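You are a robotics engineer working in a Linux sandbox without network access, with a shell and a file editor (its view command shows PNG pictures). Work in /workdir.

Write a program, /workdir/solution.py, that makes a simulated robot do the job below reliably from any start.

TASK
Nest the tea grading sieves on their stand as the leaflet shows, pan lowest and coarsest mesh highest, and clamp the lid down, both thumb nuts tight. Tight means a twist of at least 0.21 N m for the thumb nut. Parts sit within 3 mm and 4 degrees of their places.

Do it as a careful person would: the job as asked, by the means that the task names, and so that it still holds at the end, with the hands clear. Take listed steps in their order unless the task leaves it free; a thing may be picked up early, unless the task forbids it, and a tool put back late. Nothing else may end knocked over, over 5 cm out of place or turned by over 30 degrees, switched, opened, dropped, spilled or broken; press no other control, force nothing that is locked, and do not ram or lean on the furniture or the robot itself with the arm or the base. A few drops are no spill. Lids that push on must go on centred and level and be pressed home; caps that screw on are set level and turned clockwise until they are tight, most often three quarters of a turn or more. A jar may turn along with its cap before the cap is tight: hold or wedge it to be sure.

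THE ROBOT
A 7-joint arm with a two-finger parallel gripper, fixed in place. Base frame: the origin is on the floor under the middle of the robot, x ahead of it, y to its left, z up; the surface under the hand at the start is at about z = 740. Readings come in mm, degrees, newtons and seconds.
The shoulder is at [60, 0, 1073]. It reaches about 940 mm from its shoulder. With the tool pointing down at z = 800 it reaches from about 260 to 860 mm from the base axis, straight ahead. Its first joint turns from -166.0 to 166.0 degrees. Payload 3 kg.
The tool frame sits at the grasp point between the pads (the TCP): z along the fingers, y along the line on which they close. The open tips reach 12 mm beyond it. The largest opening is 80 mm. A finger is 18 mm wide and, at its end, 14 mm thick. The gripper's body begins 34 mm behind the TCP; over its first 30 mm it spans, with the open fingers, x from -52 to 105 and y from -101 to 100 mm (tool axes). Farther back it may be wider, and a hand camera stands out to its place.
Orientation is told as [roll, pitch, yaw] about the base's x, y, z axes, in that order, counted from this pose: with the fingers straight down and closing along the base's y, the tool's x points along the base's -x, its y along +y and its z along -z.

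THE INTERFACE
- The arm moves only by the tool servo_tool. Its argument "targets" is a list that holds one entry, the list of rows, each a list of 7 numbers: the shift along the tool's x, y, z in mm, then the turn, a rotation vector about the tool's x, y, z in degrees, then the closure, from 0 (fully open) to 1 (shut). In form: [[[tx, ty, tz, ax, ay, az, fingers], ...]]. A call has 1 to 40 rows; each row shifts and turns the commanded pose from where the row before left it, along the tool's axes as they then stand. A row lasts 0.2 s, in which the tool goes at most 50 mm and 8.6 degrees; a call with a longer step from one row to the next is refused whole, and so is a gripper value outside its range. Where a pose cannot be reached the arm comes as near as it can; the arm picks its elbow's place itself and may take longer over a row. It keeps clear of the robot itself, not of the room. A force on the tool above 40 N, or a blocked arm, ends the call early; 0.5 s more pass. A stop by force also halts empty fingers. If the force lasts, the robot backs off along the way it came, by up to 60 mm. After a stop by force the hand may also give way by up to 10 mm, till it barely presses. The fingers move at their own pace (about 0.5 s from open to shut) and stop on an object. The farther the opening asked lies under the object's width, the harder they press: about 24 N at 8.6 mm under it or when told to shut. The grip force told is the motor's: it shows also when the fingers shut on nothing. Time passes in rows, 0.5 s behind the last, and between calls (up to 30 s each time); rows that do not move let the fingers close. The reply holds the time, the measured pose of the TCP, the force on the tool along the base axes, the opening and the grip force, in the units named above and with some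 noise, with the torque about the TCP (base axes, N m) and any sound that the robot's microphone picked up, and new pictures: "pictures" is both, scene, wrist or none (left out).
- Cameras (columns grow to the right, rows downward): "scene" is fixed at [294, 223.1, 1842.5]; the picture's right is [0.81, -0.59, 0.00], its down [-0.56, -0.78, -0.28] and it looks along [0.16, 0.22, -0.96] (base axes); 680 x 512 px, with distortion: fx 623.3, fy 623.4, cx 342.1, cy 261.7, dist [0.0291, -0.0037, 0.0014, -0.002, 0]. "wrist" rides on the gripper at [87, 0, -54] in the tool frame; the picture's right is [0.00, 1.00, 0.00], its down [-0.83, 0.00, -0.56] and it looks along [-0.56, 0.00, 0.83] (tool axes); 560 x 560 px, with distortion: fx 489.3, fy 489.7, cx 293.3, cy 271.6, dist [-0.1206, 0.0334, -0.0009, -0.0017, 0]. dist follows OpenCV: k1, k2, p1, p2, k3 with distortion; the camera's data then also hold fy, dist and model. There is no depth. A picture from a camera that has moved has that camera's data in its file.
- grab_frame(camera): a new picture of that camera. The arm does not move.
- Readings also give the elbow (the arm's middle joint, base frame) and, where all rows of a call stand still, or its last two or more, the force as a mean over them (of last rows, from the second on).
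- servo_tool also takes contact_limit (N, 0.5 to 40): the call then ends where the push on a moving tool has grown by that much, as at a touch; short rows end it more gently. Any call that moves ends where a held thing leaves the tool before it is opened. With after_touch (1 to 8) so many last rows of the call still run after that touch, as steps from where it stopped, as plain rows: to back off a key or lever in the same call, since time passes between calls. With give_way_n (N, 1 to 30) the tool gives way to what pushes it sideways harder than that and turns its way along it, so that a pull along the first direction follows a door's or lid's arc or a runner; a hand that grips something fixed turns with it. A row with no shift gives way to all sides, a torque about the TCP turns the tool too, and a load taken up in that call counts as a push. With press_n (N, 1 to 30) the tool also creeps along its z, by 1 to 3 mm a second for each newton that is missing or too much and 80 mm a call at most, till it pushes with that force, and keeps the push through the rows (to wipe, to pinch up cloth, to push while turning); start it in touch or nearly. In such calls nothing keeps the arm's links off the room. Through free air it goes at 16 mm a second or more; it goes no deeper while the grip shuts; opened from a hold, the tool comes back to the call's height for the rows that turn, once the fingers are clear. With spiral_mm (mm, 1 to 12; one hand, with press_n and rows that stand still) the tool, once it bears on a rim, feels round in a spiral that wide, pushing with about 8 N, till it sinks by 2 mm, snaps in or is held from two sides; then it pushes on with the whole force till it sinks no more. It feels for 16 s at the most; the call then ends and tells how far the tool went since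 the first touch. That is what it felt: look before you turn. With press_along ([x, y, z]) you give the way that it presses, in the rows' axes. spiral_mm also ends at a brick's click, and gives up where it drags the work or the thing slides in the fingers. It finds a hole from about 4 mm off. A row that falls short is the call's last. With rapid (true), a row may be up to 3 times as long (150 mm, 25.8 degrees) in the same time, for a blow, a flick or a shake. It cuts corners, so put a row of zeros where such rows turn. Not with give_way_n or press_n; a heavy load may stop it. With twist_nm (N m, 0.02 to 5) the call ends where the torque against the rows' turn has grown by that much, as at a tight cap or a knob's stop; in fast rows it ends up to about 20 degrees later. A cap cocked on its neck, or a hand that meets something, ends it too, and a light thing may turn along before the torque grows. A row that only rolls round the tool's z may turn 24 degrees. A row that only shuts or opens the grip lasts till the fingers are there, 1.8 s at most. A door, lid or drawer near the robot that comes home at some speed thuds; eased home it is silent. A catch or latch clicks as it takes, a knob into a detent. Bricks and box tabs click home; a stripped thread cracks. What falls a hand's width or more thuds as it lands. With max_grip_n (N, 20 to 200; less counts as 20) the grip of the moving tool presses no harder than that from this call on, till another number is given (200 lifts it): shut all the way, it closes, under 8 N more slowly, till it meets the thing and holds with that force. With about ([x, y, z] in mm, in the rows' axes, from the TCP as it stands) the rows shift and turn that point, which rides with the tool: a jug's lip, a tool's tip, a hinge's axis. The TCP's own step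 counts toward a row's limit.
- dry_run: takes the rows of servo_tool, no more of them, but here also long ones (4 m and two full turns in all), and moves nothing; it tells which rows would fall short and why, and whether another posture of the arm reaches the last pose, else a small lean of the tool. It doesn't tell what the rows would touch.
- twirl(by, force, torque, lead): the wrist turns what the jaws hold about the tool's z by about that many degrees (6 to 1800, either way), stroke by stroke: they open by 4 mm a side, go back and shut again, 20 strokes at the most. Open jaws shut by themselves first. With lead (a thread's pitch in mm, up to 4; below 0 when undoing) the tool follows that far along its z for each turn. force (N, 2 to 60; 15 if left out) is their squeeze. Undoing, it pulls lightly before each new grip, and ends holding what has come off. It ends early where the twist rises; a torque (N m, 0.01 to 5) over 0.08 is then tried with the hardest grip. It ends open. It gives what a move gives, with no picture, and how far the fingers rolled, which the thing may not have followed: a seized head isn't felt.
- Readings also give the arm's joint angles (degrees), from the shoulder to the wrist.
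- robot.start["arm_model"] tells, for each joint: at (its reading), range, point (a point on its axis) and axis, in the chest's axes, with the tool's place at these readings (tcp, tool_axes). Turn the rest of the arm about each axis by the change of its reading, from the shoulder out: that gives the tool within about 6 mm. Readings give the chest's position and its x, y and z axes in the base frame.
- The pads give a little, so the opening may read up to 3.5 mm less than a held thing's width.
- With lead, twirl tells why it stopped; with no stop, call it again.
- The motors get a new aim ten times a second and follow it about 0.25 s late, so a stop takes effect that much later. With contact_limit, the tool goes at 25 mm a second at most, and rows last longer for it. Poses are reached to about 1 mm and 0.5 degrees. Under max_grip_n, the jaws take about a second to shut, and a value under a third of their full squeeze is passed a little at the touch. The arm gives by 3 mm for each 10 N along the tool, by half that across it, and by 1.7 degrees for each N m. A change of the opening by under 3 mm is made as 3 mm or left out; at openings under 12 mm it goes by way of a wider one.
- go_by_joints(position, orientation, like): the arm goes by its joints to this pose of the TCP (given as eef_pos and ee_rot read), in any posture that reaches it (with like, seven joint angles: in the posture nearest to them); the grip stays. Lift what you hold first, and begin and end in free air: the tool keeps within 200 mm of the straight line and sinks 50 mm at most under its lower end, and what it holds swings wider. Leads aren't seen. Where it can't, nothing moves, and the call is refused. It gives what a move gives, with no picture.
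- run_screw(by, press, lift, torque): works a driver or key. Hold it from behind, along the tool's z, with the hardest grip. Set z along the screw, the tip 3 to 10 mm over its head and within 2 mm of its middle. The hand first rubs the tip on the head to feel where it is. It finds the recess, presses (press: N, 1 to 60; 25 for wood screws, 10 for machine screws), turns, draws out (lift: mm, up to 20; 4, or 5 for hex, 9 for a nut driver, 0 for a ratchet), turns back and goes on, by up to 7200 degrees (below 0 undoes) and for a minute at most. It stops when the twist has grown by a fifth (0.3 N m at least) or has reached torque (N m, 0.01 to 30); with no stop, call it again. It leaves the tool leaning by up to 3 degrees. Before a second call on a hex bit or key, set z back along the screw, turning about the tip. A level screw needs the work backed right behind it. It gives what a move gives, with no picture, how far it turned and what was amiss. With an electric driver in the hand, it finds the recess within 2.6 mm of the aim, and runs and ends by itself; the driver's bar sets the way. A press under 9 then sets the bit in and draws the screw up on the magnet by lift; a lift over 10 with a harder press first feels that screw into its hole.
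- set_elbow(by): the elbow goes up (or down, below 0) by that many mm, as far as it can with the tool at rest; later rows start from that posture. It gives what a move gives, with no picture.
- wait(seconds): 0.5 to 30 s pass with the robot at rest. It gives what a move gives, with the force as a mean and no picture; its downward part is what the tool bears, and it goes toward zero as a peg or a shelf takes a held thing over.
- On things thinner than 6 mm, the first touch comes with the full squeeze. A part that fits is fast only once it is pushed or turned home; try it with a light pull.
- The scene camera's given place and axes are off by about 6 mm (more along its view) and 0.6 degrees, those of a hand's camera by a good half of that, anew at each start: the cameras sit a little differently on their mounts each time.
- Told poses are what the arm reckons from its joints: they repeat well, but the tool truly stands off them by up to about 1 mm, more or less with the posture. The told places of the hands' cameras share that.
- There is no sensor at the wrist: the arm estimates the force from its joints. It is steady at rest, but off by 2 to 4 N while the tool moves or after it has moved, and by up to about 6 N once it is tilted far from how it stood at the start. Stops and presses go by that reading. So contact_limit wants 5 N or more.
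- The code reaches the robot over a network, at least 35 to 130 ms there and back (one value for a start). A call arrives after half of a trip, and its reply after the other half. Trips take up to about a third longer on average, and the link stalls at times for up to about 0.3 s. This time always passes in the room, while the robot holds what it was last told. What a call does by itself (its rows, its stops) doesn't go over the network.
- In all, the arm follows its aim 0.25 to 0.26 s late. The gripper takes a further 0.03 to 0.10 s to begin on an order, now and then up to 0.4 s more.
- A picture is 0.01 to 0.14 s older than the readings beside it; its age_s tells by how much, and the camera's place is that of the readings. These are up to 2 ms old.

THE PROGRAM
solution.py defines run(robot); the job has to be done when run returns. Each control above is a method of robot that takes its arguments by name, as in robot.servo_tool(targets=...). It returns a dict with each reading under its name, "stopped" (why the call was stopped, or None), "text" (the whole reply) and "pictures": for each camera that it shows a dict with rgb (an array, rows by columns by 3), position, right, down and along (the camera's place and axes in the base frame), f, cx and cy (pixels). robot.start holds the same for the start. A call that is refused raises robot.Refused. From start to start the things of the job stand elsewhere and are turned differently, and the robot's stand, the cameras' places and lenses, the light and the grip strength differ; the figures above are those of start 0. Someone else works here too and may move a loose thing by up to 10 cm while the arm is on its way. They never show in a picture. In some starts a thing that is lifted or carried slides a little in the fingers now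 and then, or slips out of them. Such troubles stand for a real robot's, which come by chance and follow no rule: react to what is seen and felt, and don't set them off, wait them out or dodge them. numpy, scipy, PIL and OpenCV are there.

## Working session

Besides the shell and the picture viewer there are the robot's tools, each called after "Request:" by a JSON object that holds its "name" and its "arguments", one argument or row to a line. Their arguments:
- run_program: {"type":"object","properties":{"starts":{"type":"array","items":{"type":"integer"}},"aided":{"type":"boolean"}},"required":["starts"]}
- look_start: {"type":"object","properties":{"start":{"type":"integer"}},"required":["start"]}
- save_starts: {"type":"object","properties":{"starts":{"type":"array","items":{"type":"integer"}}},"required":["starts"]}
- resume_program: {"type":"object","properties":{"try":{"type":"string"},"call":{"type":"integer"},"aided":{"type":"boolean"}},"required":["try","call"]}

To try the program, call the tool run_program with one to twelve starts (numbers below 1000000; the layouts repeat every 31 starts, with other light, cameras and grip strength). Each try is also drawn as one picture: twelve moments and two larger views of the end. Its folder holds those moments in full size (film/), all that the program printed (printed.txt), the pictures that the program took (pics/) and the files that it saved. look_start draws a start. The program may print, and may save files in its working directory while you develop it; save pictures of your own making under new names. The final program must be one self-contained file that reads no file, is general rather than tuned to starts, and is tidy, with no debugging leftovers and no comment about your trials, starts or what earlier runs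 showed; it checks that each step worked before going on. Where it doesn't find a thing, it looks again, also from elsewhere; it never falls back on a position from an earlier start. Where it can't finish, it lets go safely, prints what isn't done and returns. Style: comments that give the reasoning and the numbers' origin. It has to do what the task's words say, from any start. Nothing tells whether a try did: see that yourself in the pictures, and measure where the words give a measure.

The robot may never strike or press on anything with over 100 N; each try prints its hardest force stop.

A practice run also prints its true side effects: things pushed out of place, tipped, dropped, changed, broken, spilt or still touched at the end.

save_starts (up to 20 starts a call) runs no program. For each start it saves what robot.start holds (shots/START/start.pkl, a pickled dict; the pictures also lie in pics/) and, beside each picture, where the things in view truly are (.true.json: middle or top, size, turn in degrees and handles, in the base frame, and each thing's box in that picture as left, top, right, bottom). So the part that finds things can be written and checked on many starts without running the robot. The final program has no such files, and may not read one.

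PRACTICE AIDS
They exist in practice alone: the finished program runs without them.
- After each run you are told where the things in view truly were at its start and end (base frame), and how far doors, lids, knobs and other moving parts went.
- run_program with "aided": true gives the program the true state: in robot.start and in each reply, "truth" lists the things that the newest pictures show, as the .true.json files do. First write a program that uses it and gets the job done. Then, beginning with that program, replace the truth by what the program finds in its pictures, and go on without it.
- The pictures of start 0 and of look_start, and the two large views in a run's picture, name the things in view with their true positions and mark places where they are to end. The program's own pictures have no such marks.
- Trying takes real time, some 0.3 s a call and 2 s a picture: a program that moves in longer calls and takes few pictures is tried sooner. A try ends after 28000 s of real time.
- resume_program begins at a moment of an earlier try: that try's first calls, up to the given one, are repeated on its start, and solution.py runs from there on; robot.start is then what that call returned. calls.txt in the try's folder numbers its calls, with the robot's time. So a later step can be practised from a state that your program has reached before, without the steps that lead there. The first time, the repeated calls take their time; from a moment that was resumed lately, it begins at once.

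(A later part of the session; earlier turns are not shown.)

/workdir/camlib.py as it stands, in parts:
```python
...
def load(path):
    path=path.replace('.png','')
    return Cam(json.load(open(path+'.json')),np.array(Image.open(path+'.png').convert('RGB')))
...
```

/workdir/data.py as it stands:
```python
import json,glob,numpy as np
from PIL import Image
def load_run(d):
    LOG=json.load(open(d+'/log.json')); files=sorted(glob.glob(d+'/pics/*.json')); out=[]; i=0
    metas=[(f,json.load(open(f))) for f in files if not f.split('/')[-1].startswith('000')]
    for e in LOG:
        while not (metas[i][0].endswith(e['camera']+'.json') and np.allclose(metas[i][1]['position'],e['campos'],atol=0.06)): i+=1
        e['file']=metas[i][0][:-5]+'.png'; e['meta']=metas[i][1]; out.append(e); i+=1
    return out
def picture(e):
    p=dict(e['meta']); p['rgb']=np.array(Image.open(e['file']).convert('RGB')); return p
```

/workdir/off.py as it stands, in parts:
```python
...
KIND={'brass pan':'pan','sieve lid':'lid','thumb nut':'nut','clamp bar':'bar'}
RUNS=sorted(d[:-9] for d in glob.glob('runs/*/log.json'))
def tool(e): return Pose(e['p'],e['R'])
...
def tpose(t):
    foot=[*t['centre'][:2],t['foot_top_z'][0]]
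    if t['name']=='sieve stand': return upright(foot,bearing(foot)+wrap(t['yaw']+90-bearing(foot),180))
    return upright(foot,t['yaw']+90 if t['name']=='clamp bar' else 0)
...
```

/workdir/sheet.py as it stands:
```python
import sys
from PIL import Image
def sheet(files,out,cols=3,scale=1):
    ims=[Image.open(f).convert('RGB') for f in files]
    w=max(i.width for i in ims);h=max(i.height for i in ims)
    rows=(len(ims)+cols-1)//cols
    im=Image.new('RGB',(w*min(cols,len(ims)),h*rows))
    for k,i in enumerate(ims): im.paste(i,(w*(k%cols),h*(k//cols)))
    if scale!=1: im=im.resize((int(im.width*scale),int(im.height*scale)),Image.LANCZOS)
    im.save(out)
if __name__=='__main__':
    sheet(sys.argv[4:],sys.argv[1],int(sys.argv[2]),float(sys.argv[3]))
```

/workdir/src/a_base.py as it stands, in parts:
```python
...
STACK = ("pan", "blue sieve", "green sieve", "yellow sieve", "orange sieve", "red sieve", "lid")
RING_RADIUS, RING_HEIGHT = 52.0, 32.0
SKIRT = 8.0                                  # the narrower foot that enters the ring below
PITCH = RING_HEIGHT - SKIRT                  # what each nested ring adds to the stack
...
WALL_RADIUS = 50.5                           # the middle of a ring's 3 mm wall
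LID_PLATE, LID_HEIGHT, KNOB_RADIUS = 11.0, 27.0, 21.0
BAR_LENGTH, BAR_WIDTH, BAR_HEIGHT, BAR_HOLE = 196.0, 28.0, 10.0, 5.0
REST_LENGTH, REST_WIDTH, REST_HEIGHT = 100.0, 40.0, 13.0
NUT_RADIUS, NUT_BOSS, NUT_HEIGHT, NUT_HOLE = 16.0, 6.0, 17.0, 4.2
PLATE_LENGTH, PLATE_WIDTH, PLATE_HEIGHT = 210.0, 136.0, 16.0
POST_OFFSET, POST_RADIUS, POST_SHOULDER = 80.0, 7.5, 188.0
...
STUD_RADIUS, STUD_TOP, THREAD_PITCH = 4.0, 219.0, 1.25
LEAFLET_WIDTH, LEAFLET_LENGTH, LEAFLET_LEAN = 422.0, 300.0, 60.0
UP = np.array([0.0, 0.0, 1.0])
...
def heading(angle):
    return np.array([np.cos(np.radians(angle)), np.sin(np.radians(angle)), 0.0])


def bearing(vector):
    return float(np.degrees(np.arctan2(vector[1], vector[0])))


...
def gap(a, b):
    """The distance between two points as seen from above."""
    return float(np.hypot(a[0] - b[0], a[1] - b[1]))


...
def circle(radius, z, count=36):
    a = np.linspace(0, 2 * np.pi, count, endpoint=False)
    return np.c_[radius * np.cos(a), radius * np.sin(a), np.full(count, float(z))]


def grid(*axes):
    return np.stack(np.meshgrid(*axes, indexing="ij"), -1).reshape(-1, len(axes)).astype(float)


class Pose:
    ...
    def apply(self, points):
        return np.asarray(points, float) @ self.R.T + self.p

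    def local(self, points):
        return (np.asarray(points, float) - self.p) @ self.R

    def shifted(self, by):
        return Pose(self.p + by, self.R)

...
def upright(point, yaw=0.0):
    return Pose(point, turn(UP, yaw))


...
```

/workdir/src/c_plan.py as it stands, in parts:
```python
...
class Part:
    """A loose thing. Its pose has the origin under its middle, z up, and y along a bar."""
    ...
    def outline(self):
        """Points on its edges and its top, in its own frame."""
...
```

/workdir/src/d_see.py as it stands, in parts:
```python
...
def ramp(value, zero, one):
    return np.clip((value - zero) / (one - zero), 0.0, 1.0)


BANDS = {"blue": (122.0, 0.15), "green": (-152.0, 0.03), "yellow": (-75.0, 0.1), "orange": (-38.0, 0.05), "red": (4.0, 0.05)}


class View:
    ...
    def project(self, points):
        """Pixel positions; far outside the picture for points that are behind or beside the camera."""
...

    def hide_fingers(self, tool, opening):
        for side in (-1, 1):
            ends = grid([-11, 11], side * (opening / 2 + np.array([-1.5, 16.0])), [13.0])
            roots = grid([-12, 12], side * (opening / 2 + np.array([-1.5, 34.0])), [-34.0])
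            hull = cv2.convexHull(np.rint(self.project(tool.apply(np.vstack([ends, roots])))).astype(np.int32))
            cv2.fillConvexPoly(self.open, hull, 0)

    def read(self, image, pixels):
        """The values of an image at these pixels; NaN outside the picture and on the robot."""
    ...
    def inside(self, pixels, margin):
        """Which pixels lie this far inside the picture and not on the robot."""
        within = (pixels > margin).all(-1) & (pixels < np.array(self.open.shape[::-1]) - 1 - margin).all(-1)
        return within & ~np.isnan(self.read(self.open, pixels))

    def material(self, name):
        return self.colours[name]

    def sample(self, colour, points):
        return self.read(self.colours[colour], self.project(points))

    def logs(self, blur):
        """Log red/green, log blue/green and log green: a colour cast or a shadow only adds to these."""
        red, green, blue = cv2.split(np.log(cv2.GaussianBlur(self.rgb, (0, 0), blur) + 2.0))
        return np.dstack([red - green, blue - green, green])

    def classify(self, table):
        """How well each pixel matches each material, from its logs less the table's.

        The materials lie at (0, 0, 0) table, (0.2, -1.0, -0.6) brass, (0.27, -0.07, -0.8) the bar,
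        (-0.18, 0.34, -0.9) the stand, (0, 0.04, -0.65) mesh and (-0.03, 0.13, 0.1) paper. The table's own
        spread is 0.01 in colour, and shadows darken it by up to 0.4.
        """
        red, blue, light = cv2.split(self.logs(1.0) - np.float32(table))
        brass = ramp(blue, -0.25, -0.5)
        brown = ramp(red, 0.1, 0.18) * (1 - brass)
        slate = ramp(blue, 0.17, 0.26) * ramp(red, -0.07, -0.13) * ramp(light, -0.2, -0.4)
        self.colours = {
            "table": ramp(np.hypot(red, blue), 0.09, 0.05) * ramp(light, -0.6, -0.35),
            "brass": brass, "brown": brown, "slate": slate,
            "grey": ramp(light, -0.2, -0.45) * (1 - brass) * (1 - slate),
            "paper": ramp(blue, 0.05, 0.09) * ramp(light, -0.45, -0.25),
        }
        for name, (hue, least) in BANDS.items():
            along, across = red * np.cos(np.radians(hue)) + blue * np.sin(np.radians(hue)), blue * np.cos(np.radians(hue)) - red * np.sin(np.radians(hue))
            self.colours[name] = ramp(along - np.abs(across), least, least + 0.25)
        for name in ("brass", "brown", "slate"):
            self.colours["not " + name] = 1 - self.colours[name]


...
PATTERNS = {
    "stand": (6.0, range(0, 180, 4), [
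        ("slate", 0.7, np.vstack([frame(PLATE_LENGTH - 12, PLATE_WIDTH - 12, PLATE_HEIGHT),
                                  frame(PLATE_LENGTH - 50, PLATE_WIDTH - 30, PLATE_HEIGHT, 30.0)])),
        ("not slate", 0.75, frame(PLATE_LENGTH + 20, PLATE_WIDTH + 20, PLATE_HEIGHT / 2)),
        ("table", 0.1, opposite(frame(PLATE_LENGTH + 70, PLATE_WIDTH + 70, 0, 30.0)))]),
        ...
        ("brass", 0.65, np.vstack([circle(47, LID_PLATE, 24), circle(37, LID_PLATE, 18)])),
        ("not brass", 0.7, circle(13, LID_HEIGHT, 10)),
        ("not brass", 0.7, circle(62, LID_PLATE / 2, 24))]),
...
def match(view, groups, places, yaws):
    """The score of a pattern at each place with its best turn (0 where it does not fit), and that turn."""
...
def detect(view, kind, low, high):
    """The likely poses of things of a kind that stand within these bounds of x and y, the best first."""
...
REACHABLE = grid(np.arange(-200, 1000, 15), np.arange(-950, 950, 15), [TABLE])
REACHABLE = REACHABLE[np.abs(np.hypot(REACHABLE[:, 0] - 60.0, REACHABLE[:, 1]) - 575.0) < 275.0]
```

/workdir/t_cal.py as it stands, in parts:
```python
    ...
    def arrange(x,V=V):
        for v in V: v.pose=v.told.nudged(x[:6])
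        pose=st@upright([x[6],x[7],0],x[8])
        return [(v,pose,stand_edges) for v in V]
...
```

```bash
cd /workdir && cp src/e_fit.py e_fit_tags.bak && cat > src/e_fit.py <<'E'


# ----------------------------------------------------------------------------------------------
# Exact poses: the edges that a thing should show are fitted to those in the picture
# ----------------------------------------------------------------------------------------------
class Edge:
    """Points on an edge, with its direction and the way out across it.

    With a material, the edge is taken only where that lies inside and not outside. One without is
    used in the last rounds of a fit alone, when it can no longer be mistaken for its neighbour.
    """

    def __init__(self, points, along, out, material):
        self.points, self.material = np.asarray(points, float), material
        self.along, self.out = (np.broadcast_to(v, self.points.shape) for v in (along, out))


def arc(eye, radius, z, side, material=None, out=(1, 0), centre=(0, 0, 0)):
    """The part of a level circle that `eye` sees; `out` is given as (radial, upward).

    side: "near" or "far" as an outer wall there faces the eye or not, "all", or "inside" for what shows
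    of a ring's inner wall through its opening.
    """
    radial = circle(1.0, 0.0, int(np.clip(3 * radius, 20, 150)))
    points = radial * radius + UP * z
    sight = eye - centre - points
    facing = (radial * sight).sum(1) / np.linalg.norm(sight, axis=1)
    if side == "inside":
        crossing = points + sight * (RING_HEIGHT - z) / np.maximum(sight[:, 2:], 1.0)
        keep = (facing < -0.15) & (np.hypot(crossing[:, 0], crossing[:, 1]) < RING_INSIDE)
    else:
        keep = {"near": facing > 0.12, "far": facing < -0.03, "all": facing < 2.0}[side]
    radial = radial[keep]
    return Edge(points[keep] + centre, np.cross(UP, radial), out[0] * radial + out[1] * UP, material)


def flanks(eye, radius, low, high, material=None, centre=(0, 0, 0)):
    """The two upright outlines of a cylinder; there are none from nearly overhead."""
    sight = eye - centre
    spread = np.degrees(np.arccos(min(1.0, radius / max(np.hypot(sight[0], sight[1]), 1e-6))))
    heights = np.linspace(low, high, 2 + int((high - low) / 4) if spread > 20.0 else 0)
    radial = np.repeat([heading(bearing(sight) + s * spread) for s in (-1, 1)], len(heights), axis=0)
    return Edge(radial * radius + np.outer(np.tile(heights, 2), UP) + centre, UP, radial, material)


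def box_outline(eye, half_x, half_y, low, high, material):
    """The outline of a box: its upper edges where a side faces away, its lower edges where one faces the eye."""
    edges = []
    for out, reach, span in (((1, 0, 0), half_x, half_y), ((-1, 0, 0), half_x, half_y),
                             ((0, 1, 0), half_y, half_x), ((0, -1, 0), half_y, half_x)):
        out = np.array(out, float)
        along = np.cross(UP, out)
        middle = out * reach + UP * (low if eye @ out > reach else high)
        edges.append(Edge(middle + np.outer(np.arange(4 - span, span - 3.9, 3.0), along), along, out, material))
    return edges


def stand_edges(eye):
    # The plate's edges are rounded, so its outline lies between 5.5 and 13 mm.
    edges = box_outline(eye, PLATE_WIDTH / 2, PLATE_LENGTH / 2, 5.5, 13.0, "slate")
    edges.append(arc(eye, SEAT_RADIUS, SEAT_TOP, "all"))
    for centre in grid([0], [-POST_OFFSET, POST_OFFSET], [0]):
        edges += [flanks(eye, POST_RADIUS, 90.0, POST_SHOULDER - 4, centre=centre),
                  arc(eye, POST_RADIUS, POST_SHOULDER, "near", centre=centre),
                  flanks(eye, STUD_RADIUS, POST_SHOULDER + 12, STUD_TOP - 4, centre=centre),
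                  arc(eye, STUD_TIP, STUD_TOP, "near", centre=centre)]
    return edges


def rim_edges(eye, material):
    return [arc(eye, RING_RADIUS, RING_HEIGHT, "far", material), arc(eye, RING_RADIUS, RING_HEIGHT, "near"),
            arc(eye, RING_INSIDE, RING_HEIGHT - RIM_BEVEL, "far")]


def sieve_edges(eye, band):
    return rim_edges(eye, None) + [
        arc(eye, radius, z, side, band, (0, out))
        for radius, side, heights in ((RING_RADIUS, "near", OUTER_BAND), (RING_INSIDE, "inside", INNER_BAND))
        for z, out in zip(heights, (-1, 1))]


def pan_edges(eye):
    return rim_edges(eye, "brass") + [arc(eye, RING_RADIUS, SKIRT, "near", "brass")]


def lid_edges(eye):
    return [arc(eye, RING_RADIUS - 0.3, LID_PLATE, "far", "brass"), arc(eye, RING_RADIUS - 0.3, SKIRT, "near", "brass"),
            arc(eye, KNOB_RADIUS, LID_HEIGHT, "far", "not brass"), arc(eye, KNOB_RADIUS, LID_HEIGHT, "near"),
            arc(eye, KNOB_RADIUS, LID_PLATE + 0.8, "near", "not brass")]


def bar_edges(eye):
    return (box_outline(eye, BAR_WIDTH / 2, BAR_LENGTH / 2, 0.5, BAR_HEIGHT, "brown")
            + [arc(eye, BAR_HOLE, BAR_HEIGHT, "all", centre=centre)
               for centre in grid([0], [-POST_OFFSET, POST_OFFSET], [0])])


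def nut_edges(eye):
    knurl = NUT_RADIUS - 0.7    # halfway between the ribs' crests and their roots
    return [arc(eye, knurl, NUT_HEIGHT, "far", "brass"), arc(eye, knurl, NUT_BOSS, "near", "brass"),
            flanks(eye, NUT_RADIUS, NUT_BOSS + 1, NUT_HEIGHT - 1, "brass"), arc(eye, NUT_HOLE, NUT_HEIGHT, "all")]


def edges_of(name):
    """The function from the eye's place to the edges of the thing of this name."""
    if name.endswith("sieve"):
        return lambda eye: sieve_edges(eye, name.split()[0])
    return {"stand": stand_edges, "pan": pan_edges, "lid": lid_edges, "bar": bar_edges, "nut": nut_edges}[name]


def find_edges(view, pose, edges, reach):
    """Looks across each edge point for the edge in the picture, up to `reach` pixels away.

    Returns the points that are in view, their pixels and unit normals there, how far along the normal the
    edge was found (NaN for none), and whether their edge has a material.
    """
    materials = np.concatenate([np.full(len(edge.points), edge.material or "") for edge in edges])
    points, along, out = (np.vstack([getattr(edge, name) for edge in edges]) for name in ("points", "along", "out"))
    pixels = view.project(pose.apply(points))
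    seen = view.inside(pixels, 4.0)
    materials, points, along, out, pixels = (a[seen] for a in (materials, points, along, out, pixels))
    if not seen.any():
        return points, pixels, pixels, np.zeros(0), materials != ""
    tangent = view.project(pose.apply(points + 0.3 * along)) - pixels
    normal = tangent[:, ::-1] * [1, -1] / np.maximum(np.linalg.norm(tangent, axis=1), 1e-9)[:, None]
    normal *= np.where(((view.project(pose.apply(points + 0.3 * out)) - pixels) * normal).sum(1) < 0, -1, 1)[:, None]
    # Samples lie half a pixel apart; the contrast is taken over 2 pixels, the material over 5.
    offsets = np.arange(-np.ceil(2 * reach) - 6, np.ceil(2 * reach) + 7) / 2
    line = (pixels[:, None] + offsets[:, None] * normal[:, None]).astype(np.float32)

    def profile(image, rows=slice(None)):
        return cv2.remap(image, line[rows], None, cv2.INTER_LINEAR, borderMode=cv2.BORDER_REPLICATE)

    colour = profile(view.smooth)
    contrast = np.linalg.norm(colour[:, 7:-3] - colour[:, 3:-7], axis=2)
    peaks = (contrast[:, 1:-1] >= contrast[:, :-2]) & (contrast[:, 1:-1] > contrast[:, 2:]) & (contrast[:, 1:-1] > 5.0)
    score = peaks * np.sqrt(contrast[:, 1:-1]) * np.exp(-0.5 * (offsets[6:-6] / reach) ** 2)
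    for material in set(materials) - {""}:
        share = profile(view.colours[material], materials == material)
        score[materials == material] *= ramp(share[:, 1:-11] - share[:, 11:-1], 0.2, 0.7)
    row, best = np.arange(len(score)), score.argmax(1)
    before, at, after = (contrast[row, best + i] for i in range(3))
    found = offsets[6:-6][best] + 0.25 * (after - before) / np.maximum(2 * at - before - after, 1e-6)
    return points, pixels, normal, np.where(score[row, best] > 0, found, np.nan), materials != ""


def fit(name, arrange, spread, reaches, start=None):
    """Finds the numbers that make the edges of a thing lie on the seen ones.

    arrange(numbers) gives a list of (view, pose of the thing). `spread` is how far from 0 each number is
    expected to be, and `reaches` how many mm each round looks for the edges. Returns the numbers and a score:
    the share of the edge points with a material that then lie on a seen edge.
    """
    spread = np.asarray(spread, float)
    numbers = np.zeros(len(spread)) if start is None else np.array(start, float)
    for reach in reaches:
        matches, scales = [], []
        for view, pose in arrange(numbers):
            eye = pose.local(view.pose.p)
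            edges = edges_of(name)(eye)
            scale = view.focal[0] / np.median(np.linalg.norm(np.vstack([e.points for e in edges]) - eye, axis=1))
            edges = [edge for edge in edges if edge.material or reach <= 1.0 or reach * scale <= 3.0]
            matches.append(find_edges(view, pose, edges, max(2.0, reach * scale)))
            scales.append(np.full(len(matches[-1][0]), scale))
        pixels, normal, found, sure = (np.concatenate([match[i] for match in matches]) for i in (1, 2, 3, 4))
        scales, good = np.concatenate(scales), ~np.isnan(found)
        if good.sum() < 12:
            return numbers, 0.0
        slopes = np.empty((len(found), len(numbers)))
        for i, step in enumerate(0.02 * np.eye(len(numbers))):
            moved = [view.project(pose.apply(match[0])) for (view, pose), match in zip(arrange(numbers + step), matches)]
            slopes[:, i] = ((np.vstack(moved) - pixels) * normal).sum(1) / 0.02
        J, wanted, change = slopes[good], found[good], np.zeros(len(numbers))
        for width in np.geomspace(reach, reach / 8, 5):
            # Outliers fade as the width shrinks. Neighbours share their errors, so each counts as 1.5 pixels off.
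            misfit = (wanted - J @ change) / np.maximum(width * scales[good], 0.6)
            weights = 1.0 / (1.5 * (1.0 + misfit ** 2)) ** 2
            change = np.linalg.solve((J.T * weights) @ J + np.diag(spread ** -2),
                                     (J.T * weights) @ wanted - numbers / spread ** 2)
        numbers = numbers + change
    close = np.abs(np.nan_to_num(found - slopes @ change, nan=99.0)) < 1.0 + 0.25 * scales
    # The 10 keeps a few points at the picture's edge from scoring well.
    return numbers, (close & sure).sum() / (sure.sum() + 10.0)
E
python3 - <<'E'
p='src/a_base.py'; s=open(p).read()
s=s.replace('''RING_INSIDE, OUTER_BAND, INNER_BAND = 48.5, (11.8, 27.8), (17.6, 26.4)
WALL_RADIUS = 50.5                           # the middle of a ring's 3 mm wall
''','''WALL_RADIUS = (RING_RADIUS + RING_INSIDE) / 2
OUTER_BAND, INNER_BAND = (11.0, 27.0), (17.0, 26.0)    # the heights of a sieve's coloured bands
''').replace('RING_RADIUS, RING_HEIGHT = 52.0, 32.0','RING_RADIUS, RING_INSIDE, RING_HEIGHT, RIM_BEVEL = 52.0, 48.6, 32.0, 2.0')
s=s.replace('PLATE_FEET, SEAT_OUTER, SEAT_INNER, SEAT_TOP, STUD_TIP = 5.5, 56.0, 50.0, 23.0, 2.8\n','SEAT_RADIUS, SEAT_TOP = 55.8, 23.0           # the ring on the plate that takes the pan\n')
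s=s.replace('STUD_RADIUS, STUD_TOP, THREAD_PITCH = 4.0, 219.0, 1.25','STUD_RADIUS, STUD_TIP, STUD_TOP, THREAD_PITCH = 4.0, 2.8, 219.0, 1.25')
s=s.replace('11.0, 27.0, 21.0','11.0, 27.0, 20.8').replace('196.0, 28.0, 10.0, 5.0','196.0, 28.0, 10.0, 5.3').replace('16.0, 6.0, 17.0, 4.2','16.0, 6.4, 17.0, 4.3')
open(p,'w').write(s)
p='src/d_see.py'; s=open(p).read()
s=s.replace('''    def hide_fingers(self, tool, opening):
''','''    def cover(self, points):
        """Mark what a convex thing with these corners covers."""
        pixels = self.project(points)
        pixels = np.rint(pixels[pixels[:, 0] > -1e3]).astype(np.int32)
        if len(pixels):
            cv2.fillConvexPoly(self.open, cv2.convexHull(pixels), 0)

    def hide_fingers(self, tool, opening):
''').replace('''            hull = cv2.convexHull(np.rint(self.project(tool.apply(np.vstack([ends, roots])))).astype(np.int32))
            cv2.fillConvexPoly(self.open, hull, 0)
''','''            self.cover(tool.apply(np.vstack([ends, roots])))
''').replace('''    def material(self, name):
        return self.colours[name]

''','')
s=s.replace('''            along, across = red * np.cos(np.radians(hue)) + blue * np.sin(np.radians(hue)), blue * np.cos(np.radians(hue)) - red * np.sin(np.radians(hue))
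            self.colours[name] = ramp(along - np.abs(across), least, least + 0.25)
''','''            c, s = (float(v) for v in heading(hue)[:2])
            self.colours[name] = ramp(c * red + s * blue - np.abs(c * blue - s * red), least, least + 0.25)
''').replace('''BANDS = {"blue": (122.0, 0.15), "green": (-152.0, 0.03), "yellow": (-75.0, 0.1), "orange": (-38.0, 0.05), "red": (4.0, 0.05)}
''','''# Each band's hue in the plane of log red/green and log blue/green, and how far bare steel reaches that way.
BANDS = {"blue": (122.0, 0.15), "green": (-152.0, 0.03), "yellow": (-75.0, 0.1), "orange": (-38.0, 0.05),
         "red": (4.0, 0.05)}
''')
open(p,'w').write(s)
E
cat > t_obs.py <<'E'
from off import *
CAL=pickle.load(open('cal.pkl','rb')); R={}; MISS=[]; T0=0; n=0
for d in RUNS:
    c=CAL[d]; known={}
    for e in load_run(d):
        for t in e['truth']: known[t['name']]=t
        if e['camera']!='wrist' or not e['tag'].endswith(('survey','look_at')): continue
        v=view(e,c['table'],c['mount']); t0=time.time()
        for t in known.values():
            if t['name']!='sieve stand' and gap(t['centre'],c['stand'][0])<100 and t['name'] not in('bar rest','leaflet'): v.cover(tpose(t).apply(Part(KIND.get(t['name'],'sieve'),None).outline()))
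        A=REACHABLE[v.inside(v.project(REACHABLE),0)&(np.hypot(*(REACHABLE-v.pose.p)[:,:2].T)<450)]; got=[]
        for kind in ('sieve','pan','lid','bar','nut'):
            for sc,p in detect(v,kind,A.min(0),A.max(0)):
                S=[]
                for name in (STACK[1:6] if kind=='sieve' else [kind]):
                    x,q=fit(name,lambda x:[(v,p@upright([x[0],x[1],0],x[2]))],[8,8,4],(9,5,2.5,1.2)); S.append((q,name,p@upright([x[0],x[1],0],x[2])))
                S.sort(key=lambda s:-s[0]); q,name,pose=S[0]
                t=min([t for t in e['truth']+list(known.values()) if t['name'] not in ('sieve stand','leaflet','bar rest')],key=lambda t:gap(t['centre'],pose.p)); err=gap(t['centre'],pose.p); ok=KIND.get(t['name'],t['name'])==name and err<5
                R.setdefault((kind,ok),[]).append((q,S[1][0] if len(S)>1 else 0,err,sc))
                if ok and q>.45: got.append(t)
                if not ok and q>.3: print('FALSE',e['file'],name,round(q,2),t['name'],round(err),v.project(pose.p))
        T0+=time.time()-t0; n+=1
        for t in e['truth']:
            if t['name'] in ('sieve stand','leaflet','bar rest') or t in got or gap(t['centre'],c['stand'][0])<100: continue
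            p=tpose(t); vis=v.inside(v.project(p.apply(Part(KIND.get(t['name'],'sieve'),None).outline())),3).mean()
            if vis>.9 and gap(p.p,v.pose.p)<330: print('MISS',e['file'],t['name'],round(gap(p.p,v.pose.p)),v.project(p.p))
for k in sorted(R):
    a=np.array(R[k]); print(k,len(a),'q',np.percentile(a[:,0],[0,5,25,50,100]),'2nd',np.percentile(a[:,1],[50,95,100]),'err',np.percentile(a[:,2],[50,95]))
print(T0/n)
E
python3 t_obs.py
```

```text
FALSE runs/012_start40/pics/005_wrist.png bar 0.55 clamp bar 5 [150.34 192.05]
MISS runs/012_start40/pics/005_wrist.png clamp bar 227 [149.99 194.29]
FALSE runs/012_start40/pics/007_wrist.png bar 0.32 clamp bar 8 [132.49  73.75]
FALSE runs/012_start40/pics/012_wrist.png bar 0.74 clamp bar 6 [457.53  99.08]
MISS runs/012_start40/pics/012_wrist.png blue sieve 259 [222.44 248.17]
FALSE runs/012_start40/pics/015_wrist.png bar 0.79 clamp bar 7 [282.43 225.86]
MISS runs/012_start40/pics/015_wrist.png clamp bar 219 [284.46 226.72]
FALSE runs/012_start40/pics/018_wrist.png bar 0.4 clamp bar 96 [194.91  30.6 ]
MISS runs/012_start40/pics/018_wrist.png clamp bar 88 [310.78  77.67]
FALSE runs/012_start40/pics/021_wrist.png bar 0.34 clamp bar 94 [349.1   75.48]
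MISS runs/012_start40/pics/021_wrist.png clamp bar 166 [296.96 183.86]
FALSE runs/012_start40/pics/184_wrist.png bar 0.64 clamp bar 84 [ 22.84 245.43]
MISS runs/013_start41/pics/005_wrist.png clamp bar 253 [112.01 198.88]
MISS runs/013_start41/pics/010_wrist.png orange sieve 205 [103.94 123.89]
MISS runs/013_start41/pics/013_wrist.png yellow sieve 299 [304.58 289.8 ]
MISS runs/013_start41/pics/015_wrist.png clamp bar 252 [289.04 257.25]
MISS runs/013_start41/pics/015_wrist.png thumb nut 240 [452.95 192.86]
FALSE runs/013_start41/pics/021_wrist.png bar 0.33 clamp bar 91 [259.44  65.37]
MISS runs/013_start41/pics/021_wrist.png clamp bar 165 [295.24 178.37]
FALSE runs/013_start41/pics/144_wrist.png orange sieve 0.53 yellow sieve 1 [294.72 176.09]
MISS runs/013_start41/pics/144_wrist.png yellow sieve 167 [295.87 175.9 ]
MISS runs/013_start41/pics/171_wrist.png thumb nut 216 [152.94 190.54]
FALSE runs/013_start41/pics/220_wrist.png bar 0.65 clamp bar 52 [ 53.19 366.11]
MISS runs/013_start42/pics/005_wrist.png clamp bar 287 [162.57 260.88]
FALSE runs/013_start42/pics/008_wrist.png bar 0.68 clamp bar 5 [144.12 151.26]
MISS runs/013_start42/pics/008_wrist.png clamp bar 194 [144.69 153.04]
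FALSE runs/013_start42/pics/013_wrist.png bar 0.35 clamp bar 80 [474.5  102.93]
FALSE runs/013_start42/pics/015_wrist.png bar 0.44 clamp bar 86 [270.29 244.89]
MISS runs/013_start42/pics/015_wrist.png clamp bar 220 [356.72 222.33]
FALSE runs/013_start42/pics/021_wrist.png bar 0.36 clamp bar 93 [234.57  75.92]
FALSE runs/013_start42/pics/088_wrist.png bar 0.33 thumb nut 135 [131.33 382.13]
FALSE runs/013_start42/pics/168_wrist.png bar 0.61 clamp bar 39 [ 52.27 240.77]
FALSE runs/013_start43/pics/005_wrist.png bar 0.68 clamp bar 9 [159.84 284.81]
MISS runs/013_start43/pics/005_wrist.png clamp bar 308 [162.78 287.47]
FALSE runs/013_start43/pics/007_wrist.png bar 0.43 clamp bar 95 [81.32 82.29]
MISS runs/013_start43/pics/007_wrist.png clamp bar 211 [145.54 183.86]
FALSE runs/013_start43/pics/015_wrist.png bar 0.71 clamp bar 9 [387.57 222.67]
MISS runs/013_start43/pics/015_wrist.png clamp bar 228 [391.25 220.47]
FALSE runs/013_start43/pics/018_wrist.png bar 0.37 clamp bar 97 [291.74  26.  ]
MISS runs/013_start43/pics/045_wrist.png brass pan 201 [447.03 167.07]
FALSE runs/013_start43/pics/080_wrist.png bar 0.82 clamp bar 12 [ 42.33 338.91]
FALSE runs/013_start43/pics/211_wrist.png bar 0.83 clamp bar 19 [ 92.02 415.61]
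FALSE runs/013_start43/pics/211_wrist.png bar 0.48 clamp bar 106 [156.97 404.6 ]
FALSE runs/013_start43/pics/238_wrist.png bar 0.51 clamp bar 94 [354.39  82.05]
FALSE runs/013_start44/pics/005_wrist.png bar 0.55 clamp bar 7 [131.8  242.86]
MISS runs/013_start44/pics/005_wrist.png clamp bar 281 [132.9 245.7]
FALSE runs/013_start44/pics/008_wrist.png bar 0.54 clamp bar 9 [108.02 136.11]
MISS runs/013_start44/pics/008_wrist.png clamp bar 198 [109.03 133.59]
FALSE runs/013_start44/pics/013_wrist.png bar 0.45 clamp bar 41 [470.82  66.  ]
MISS runs/013_start44/pics/015_wrist.png clamp bar 236 [335.82 237.05]
MISS runs/013_start44/pics/018_wrist.png clamp bar 83 [231.82  51.77]
FALSE runs/013_start44/pics/047_wrist.png red sieve 0.43 orange sieve 1 [227.23  22.72]
FALSE runs/013_start44/pics/127_wrist.png bar 0.84 clamp bar 24 [ 95.65 248.43]
MISS runs/013_start44/pics/127_wrist.png clamp bar 292 [120.96 254.32]
FALSE runs/013_start44/pics/155_wrist.png orange sieve 0.6 yellow sieve 1 [353.03 170.42]
MISS runs/013_start44/pics/155_wrist.png yellow sieve 172 [353.07 171.64]
MISS runs/013_start44/pics/280_wrist.png thumb nut 118 [185.98  79.36]
FALSE runs/013_start45/pics/005_wrist.png bar 0.76 clamp bar 6 [131.34 175.85]
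MISS runs/013_start45/pics/005_wrist.png clamp bar 216 [131.33 177.35]
MISS runs/013_start45/pics/015_wrist.png clamp bar 231 [252.01 238.98]
FALSE runs/013_start45/pics/256_wrist.png bar 0.38 thumb nut 94 [243.51  81.34]
FALSE runs/013_start46/pics/005_wrist.png bar 0.61 clamp bar 8 [150.2  103.69]
FALSE runs/013_start46/pics/013_wrist.png bar 0.82 clamp bar 8 [418.71 186.06]
FALSE runs/013_start46/pics/013_wrist.png bar 0.48 clamp bar 96 [484.32  88.81]
MISS runs/013_start46/pics/013_wrist.png clamp bar 210 [415.85 187.33]
FALSE runs/013_start46/pics/015_wrist.png bar 0.84 clamp bar 9 [182.29 202.88]
MISS runs/013_start46/pics/015_wrist.png clamp bar 216 [186.07 202.6 ]
FALSE runs/013_start46/pics/081_wrist.png orange sieve 0.75 yellow sieve 1 [439.92  56.28]
FALSE runs/013_start46/pics/159_wrist.png orange sieve 0.72 yellow sieve 1 [332.86 176.12]
MISS runs/013_start46/pics/159_wrist.png yellow sieve 170 [333.84 176.37]
FALSE runs/013_start46/pics/263_wrist.png bar 0.52 clamp bar 99 [356.27  72.92]
('bar', False) 57 q [0.1  0.12 0.25 0.36 0.84] 2nd [0. 0. 0.] err [ 80.14 125.65]
('bar', True) 36 q [0.17 0.24 0.47 0.69 0.93] 2nd [0. 0. 0.] err [1.32 4.52]
('lid', True) 13 q [0.6  0.64 0.77 0.84 0.89] 2nd [0. 0. 0.] err [1.04 2.16]
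('nut', False) 7 q [0.   0.   0.03 0.15 0.23] 2nd [0. 0. 0.] err [38.97 54.49]
('nut', True) 94 q [0.38 0.49 0.74 0.79 0.84] 2nd [0. 0. 0.] err [1.09 2.05]
('pan', True) 11 q [0.49 0.56 0.7  0.77 0.92] 2nd [0. 0. 0.] err [1.51 1.9 ]
('sieve', False) 44 q [0.   0.   0.   0.04 0.75] 2nd [0.   0.58 0.72] err [ 38.49 271.51]
('sieve', True) 154 q [0.39 0.5  0.61 0.69 0.88] 2nd [0.21 0.54 0.78] err [1.29 2.25]
0.3063191957771778
```

```bash
cd /workdir && cat > t_hue.py <<'E'
from off import *
CAL=pickle.load(open('cal.pkl','rb')); out={}
for d in RUNS:
    c=CAL[d]
    for e in load_run(d):
        if e['camera']!='wrist' or not e['tag'].endswith(('survey','look_at','pick')): continue
        v=view(e,c['table'],c['mount']); lg=v.logs(0.7)-np.float32(c['table'])
        for t in e['truth']:
            if not t['name'].endswith('sieve') or t['foot_top_z'][0]>745: continue
            p=tpose(t); x,q=fit(t['name'],lambda x:[(v,p.shifted([*x,0]))],[3,3],(3,1.2)); p=p.shifted([*x,0]); eye=p.local(v.pose.p)
            if q<.4: continue
            P=np.vstack([arc(eye,52,z,'near').points for z in (15,19,23)]+[arc(eye,48.6,21.5,'inside').points])
            x=v.read(lg,v.project(p.apply(P))); x=x[~np.isnan(x[:,0])]
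            s=np.hypot(x[:,0],x[:,1]-.08); x=x[s>=np.percentile(s,60)]; m=np.median(x,0)
            r,b=np.exp(m[0]+.03)-1,np.exp(m[1]-.13)-1
            out.setdefault(t['name'],[]).append([bearing([m[0],m[1]]),bearing([m[0],m[1]-.08]),bearing([2*r-b,-1.732*b]),np.hypot(*m[:2])])
for k in sorted(out):
    a=np.array(out[k]); print(k,len(a),*[np.percentile(a[:,i],[0,3,50,97,100]).round(1) for i in range(4)])
E
python3 t_hue.py; python3 sheet.py v/s.png 3 0.8 runs/012_start40/pics/012_wrist.png runs/013_start41/pics/{010,013,015,171}_wrist.png runs/013_start43/pics/045_wrist.png
```

```text
blue sieve 67 [111.5 116.4 126.1 130.6 131.5] [116.4 121.4 130.1 134.5 135.2] [-142.9 -142.6 -141.  -138.4 -135.9] [0.4 0.4 0.7 0.8 0.9]
green sieve 79 [-154.7 -152.5 -145.8 -140.5 -138. ] [-148.6 -146.1 -140.  -135.1 -131.2] [102.5 110.2 119.8 128.2 131.7] [0.3 0.4 0.6 0.7 0.8]
orange sieve 93 [-55.2 -54.  -45.5 -34.1 -30.9] [-57.4 -56.3 -49.2 -40.5 -37.6] [19.7 20.9 22.6 23.9 25. ] [0.5 0.5 0.8 1.1 1.1]
red sieve 75 [-7.9 -6.4 -1.   5.   7.4] [-13.3 -11.4  -6.9  -2.    1.7] [ 1.   2.6  4.9  7.4 10.3] [0.4 0.5 0.8 1.  1. ]
yellow sieve 44 [-81.7 -80.8 -78.9 -75.8 -75. ] [-82.2 -81.4 -79.7 -77.2 -76.4] [42.8 43.  44.3 45.9 47.1] [0.7 0.7 1.1 1.3 1.3]
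```

View /workdir/v/s.png

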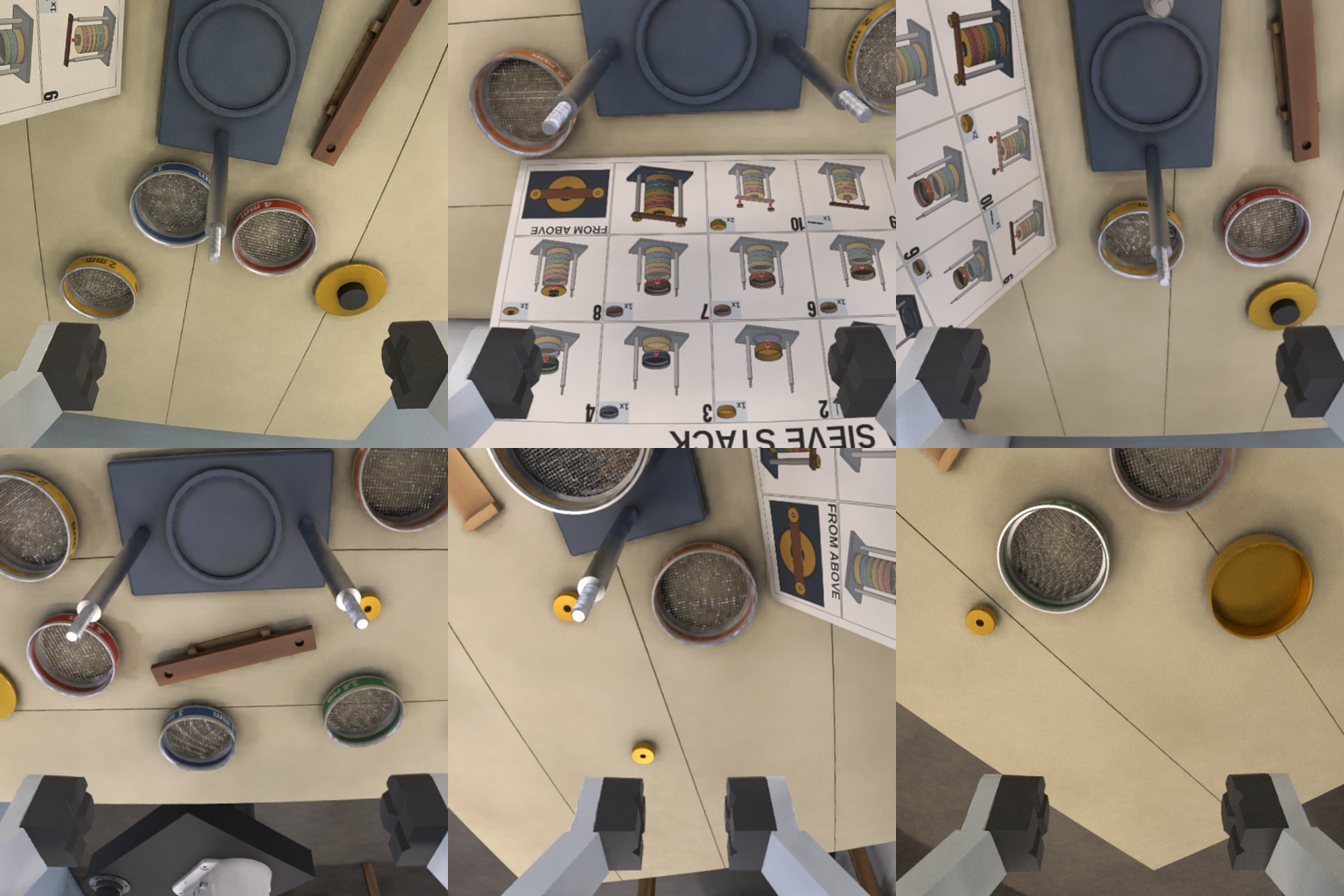

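```bash
cd /workdir && cat > dbg2.py <<'E'
from off import *
CAL=pickle.load(open('cal.pkl','rb')); d='runs/013_start43'; c=CAL[d]
e=[e for e in load_run(d) if '045_' in e['file']][0]; v=view(e,c['table'],c['mount'])
p=tpose([t for t in e['truth'] if t['name']=='brass pan'][0]); print(p.p)
for col,least,P in PATTERNS['pan'][2]: print(col,least,np.nanmean(v.sample(col,p.apply(P))))
print(detect(v,'pan',p.p-100,p.p+100))
A=REACHABLE[v.inside(v.project(REACHABLE),0)&(np.hypot(*(REACHABLE-v.pose.p)[:,:2].T)<450)]; print(A.min(0),A.max(0))
E
python3 dbg2.py
```

```text
[946.  82. 740.]
brass 0.8 1.0
brass 0.8 1.0
not brass 0.6 1.0
[(np.float64(1.0), <off.Pose object at 0x7f06cd38b890>)]
[ 535. -215.  740.] [895. 190. 740.]
```

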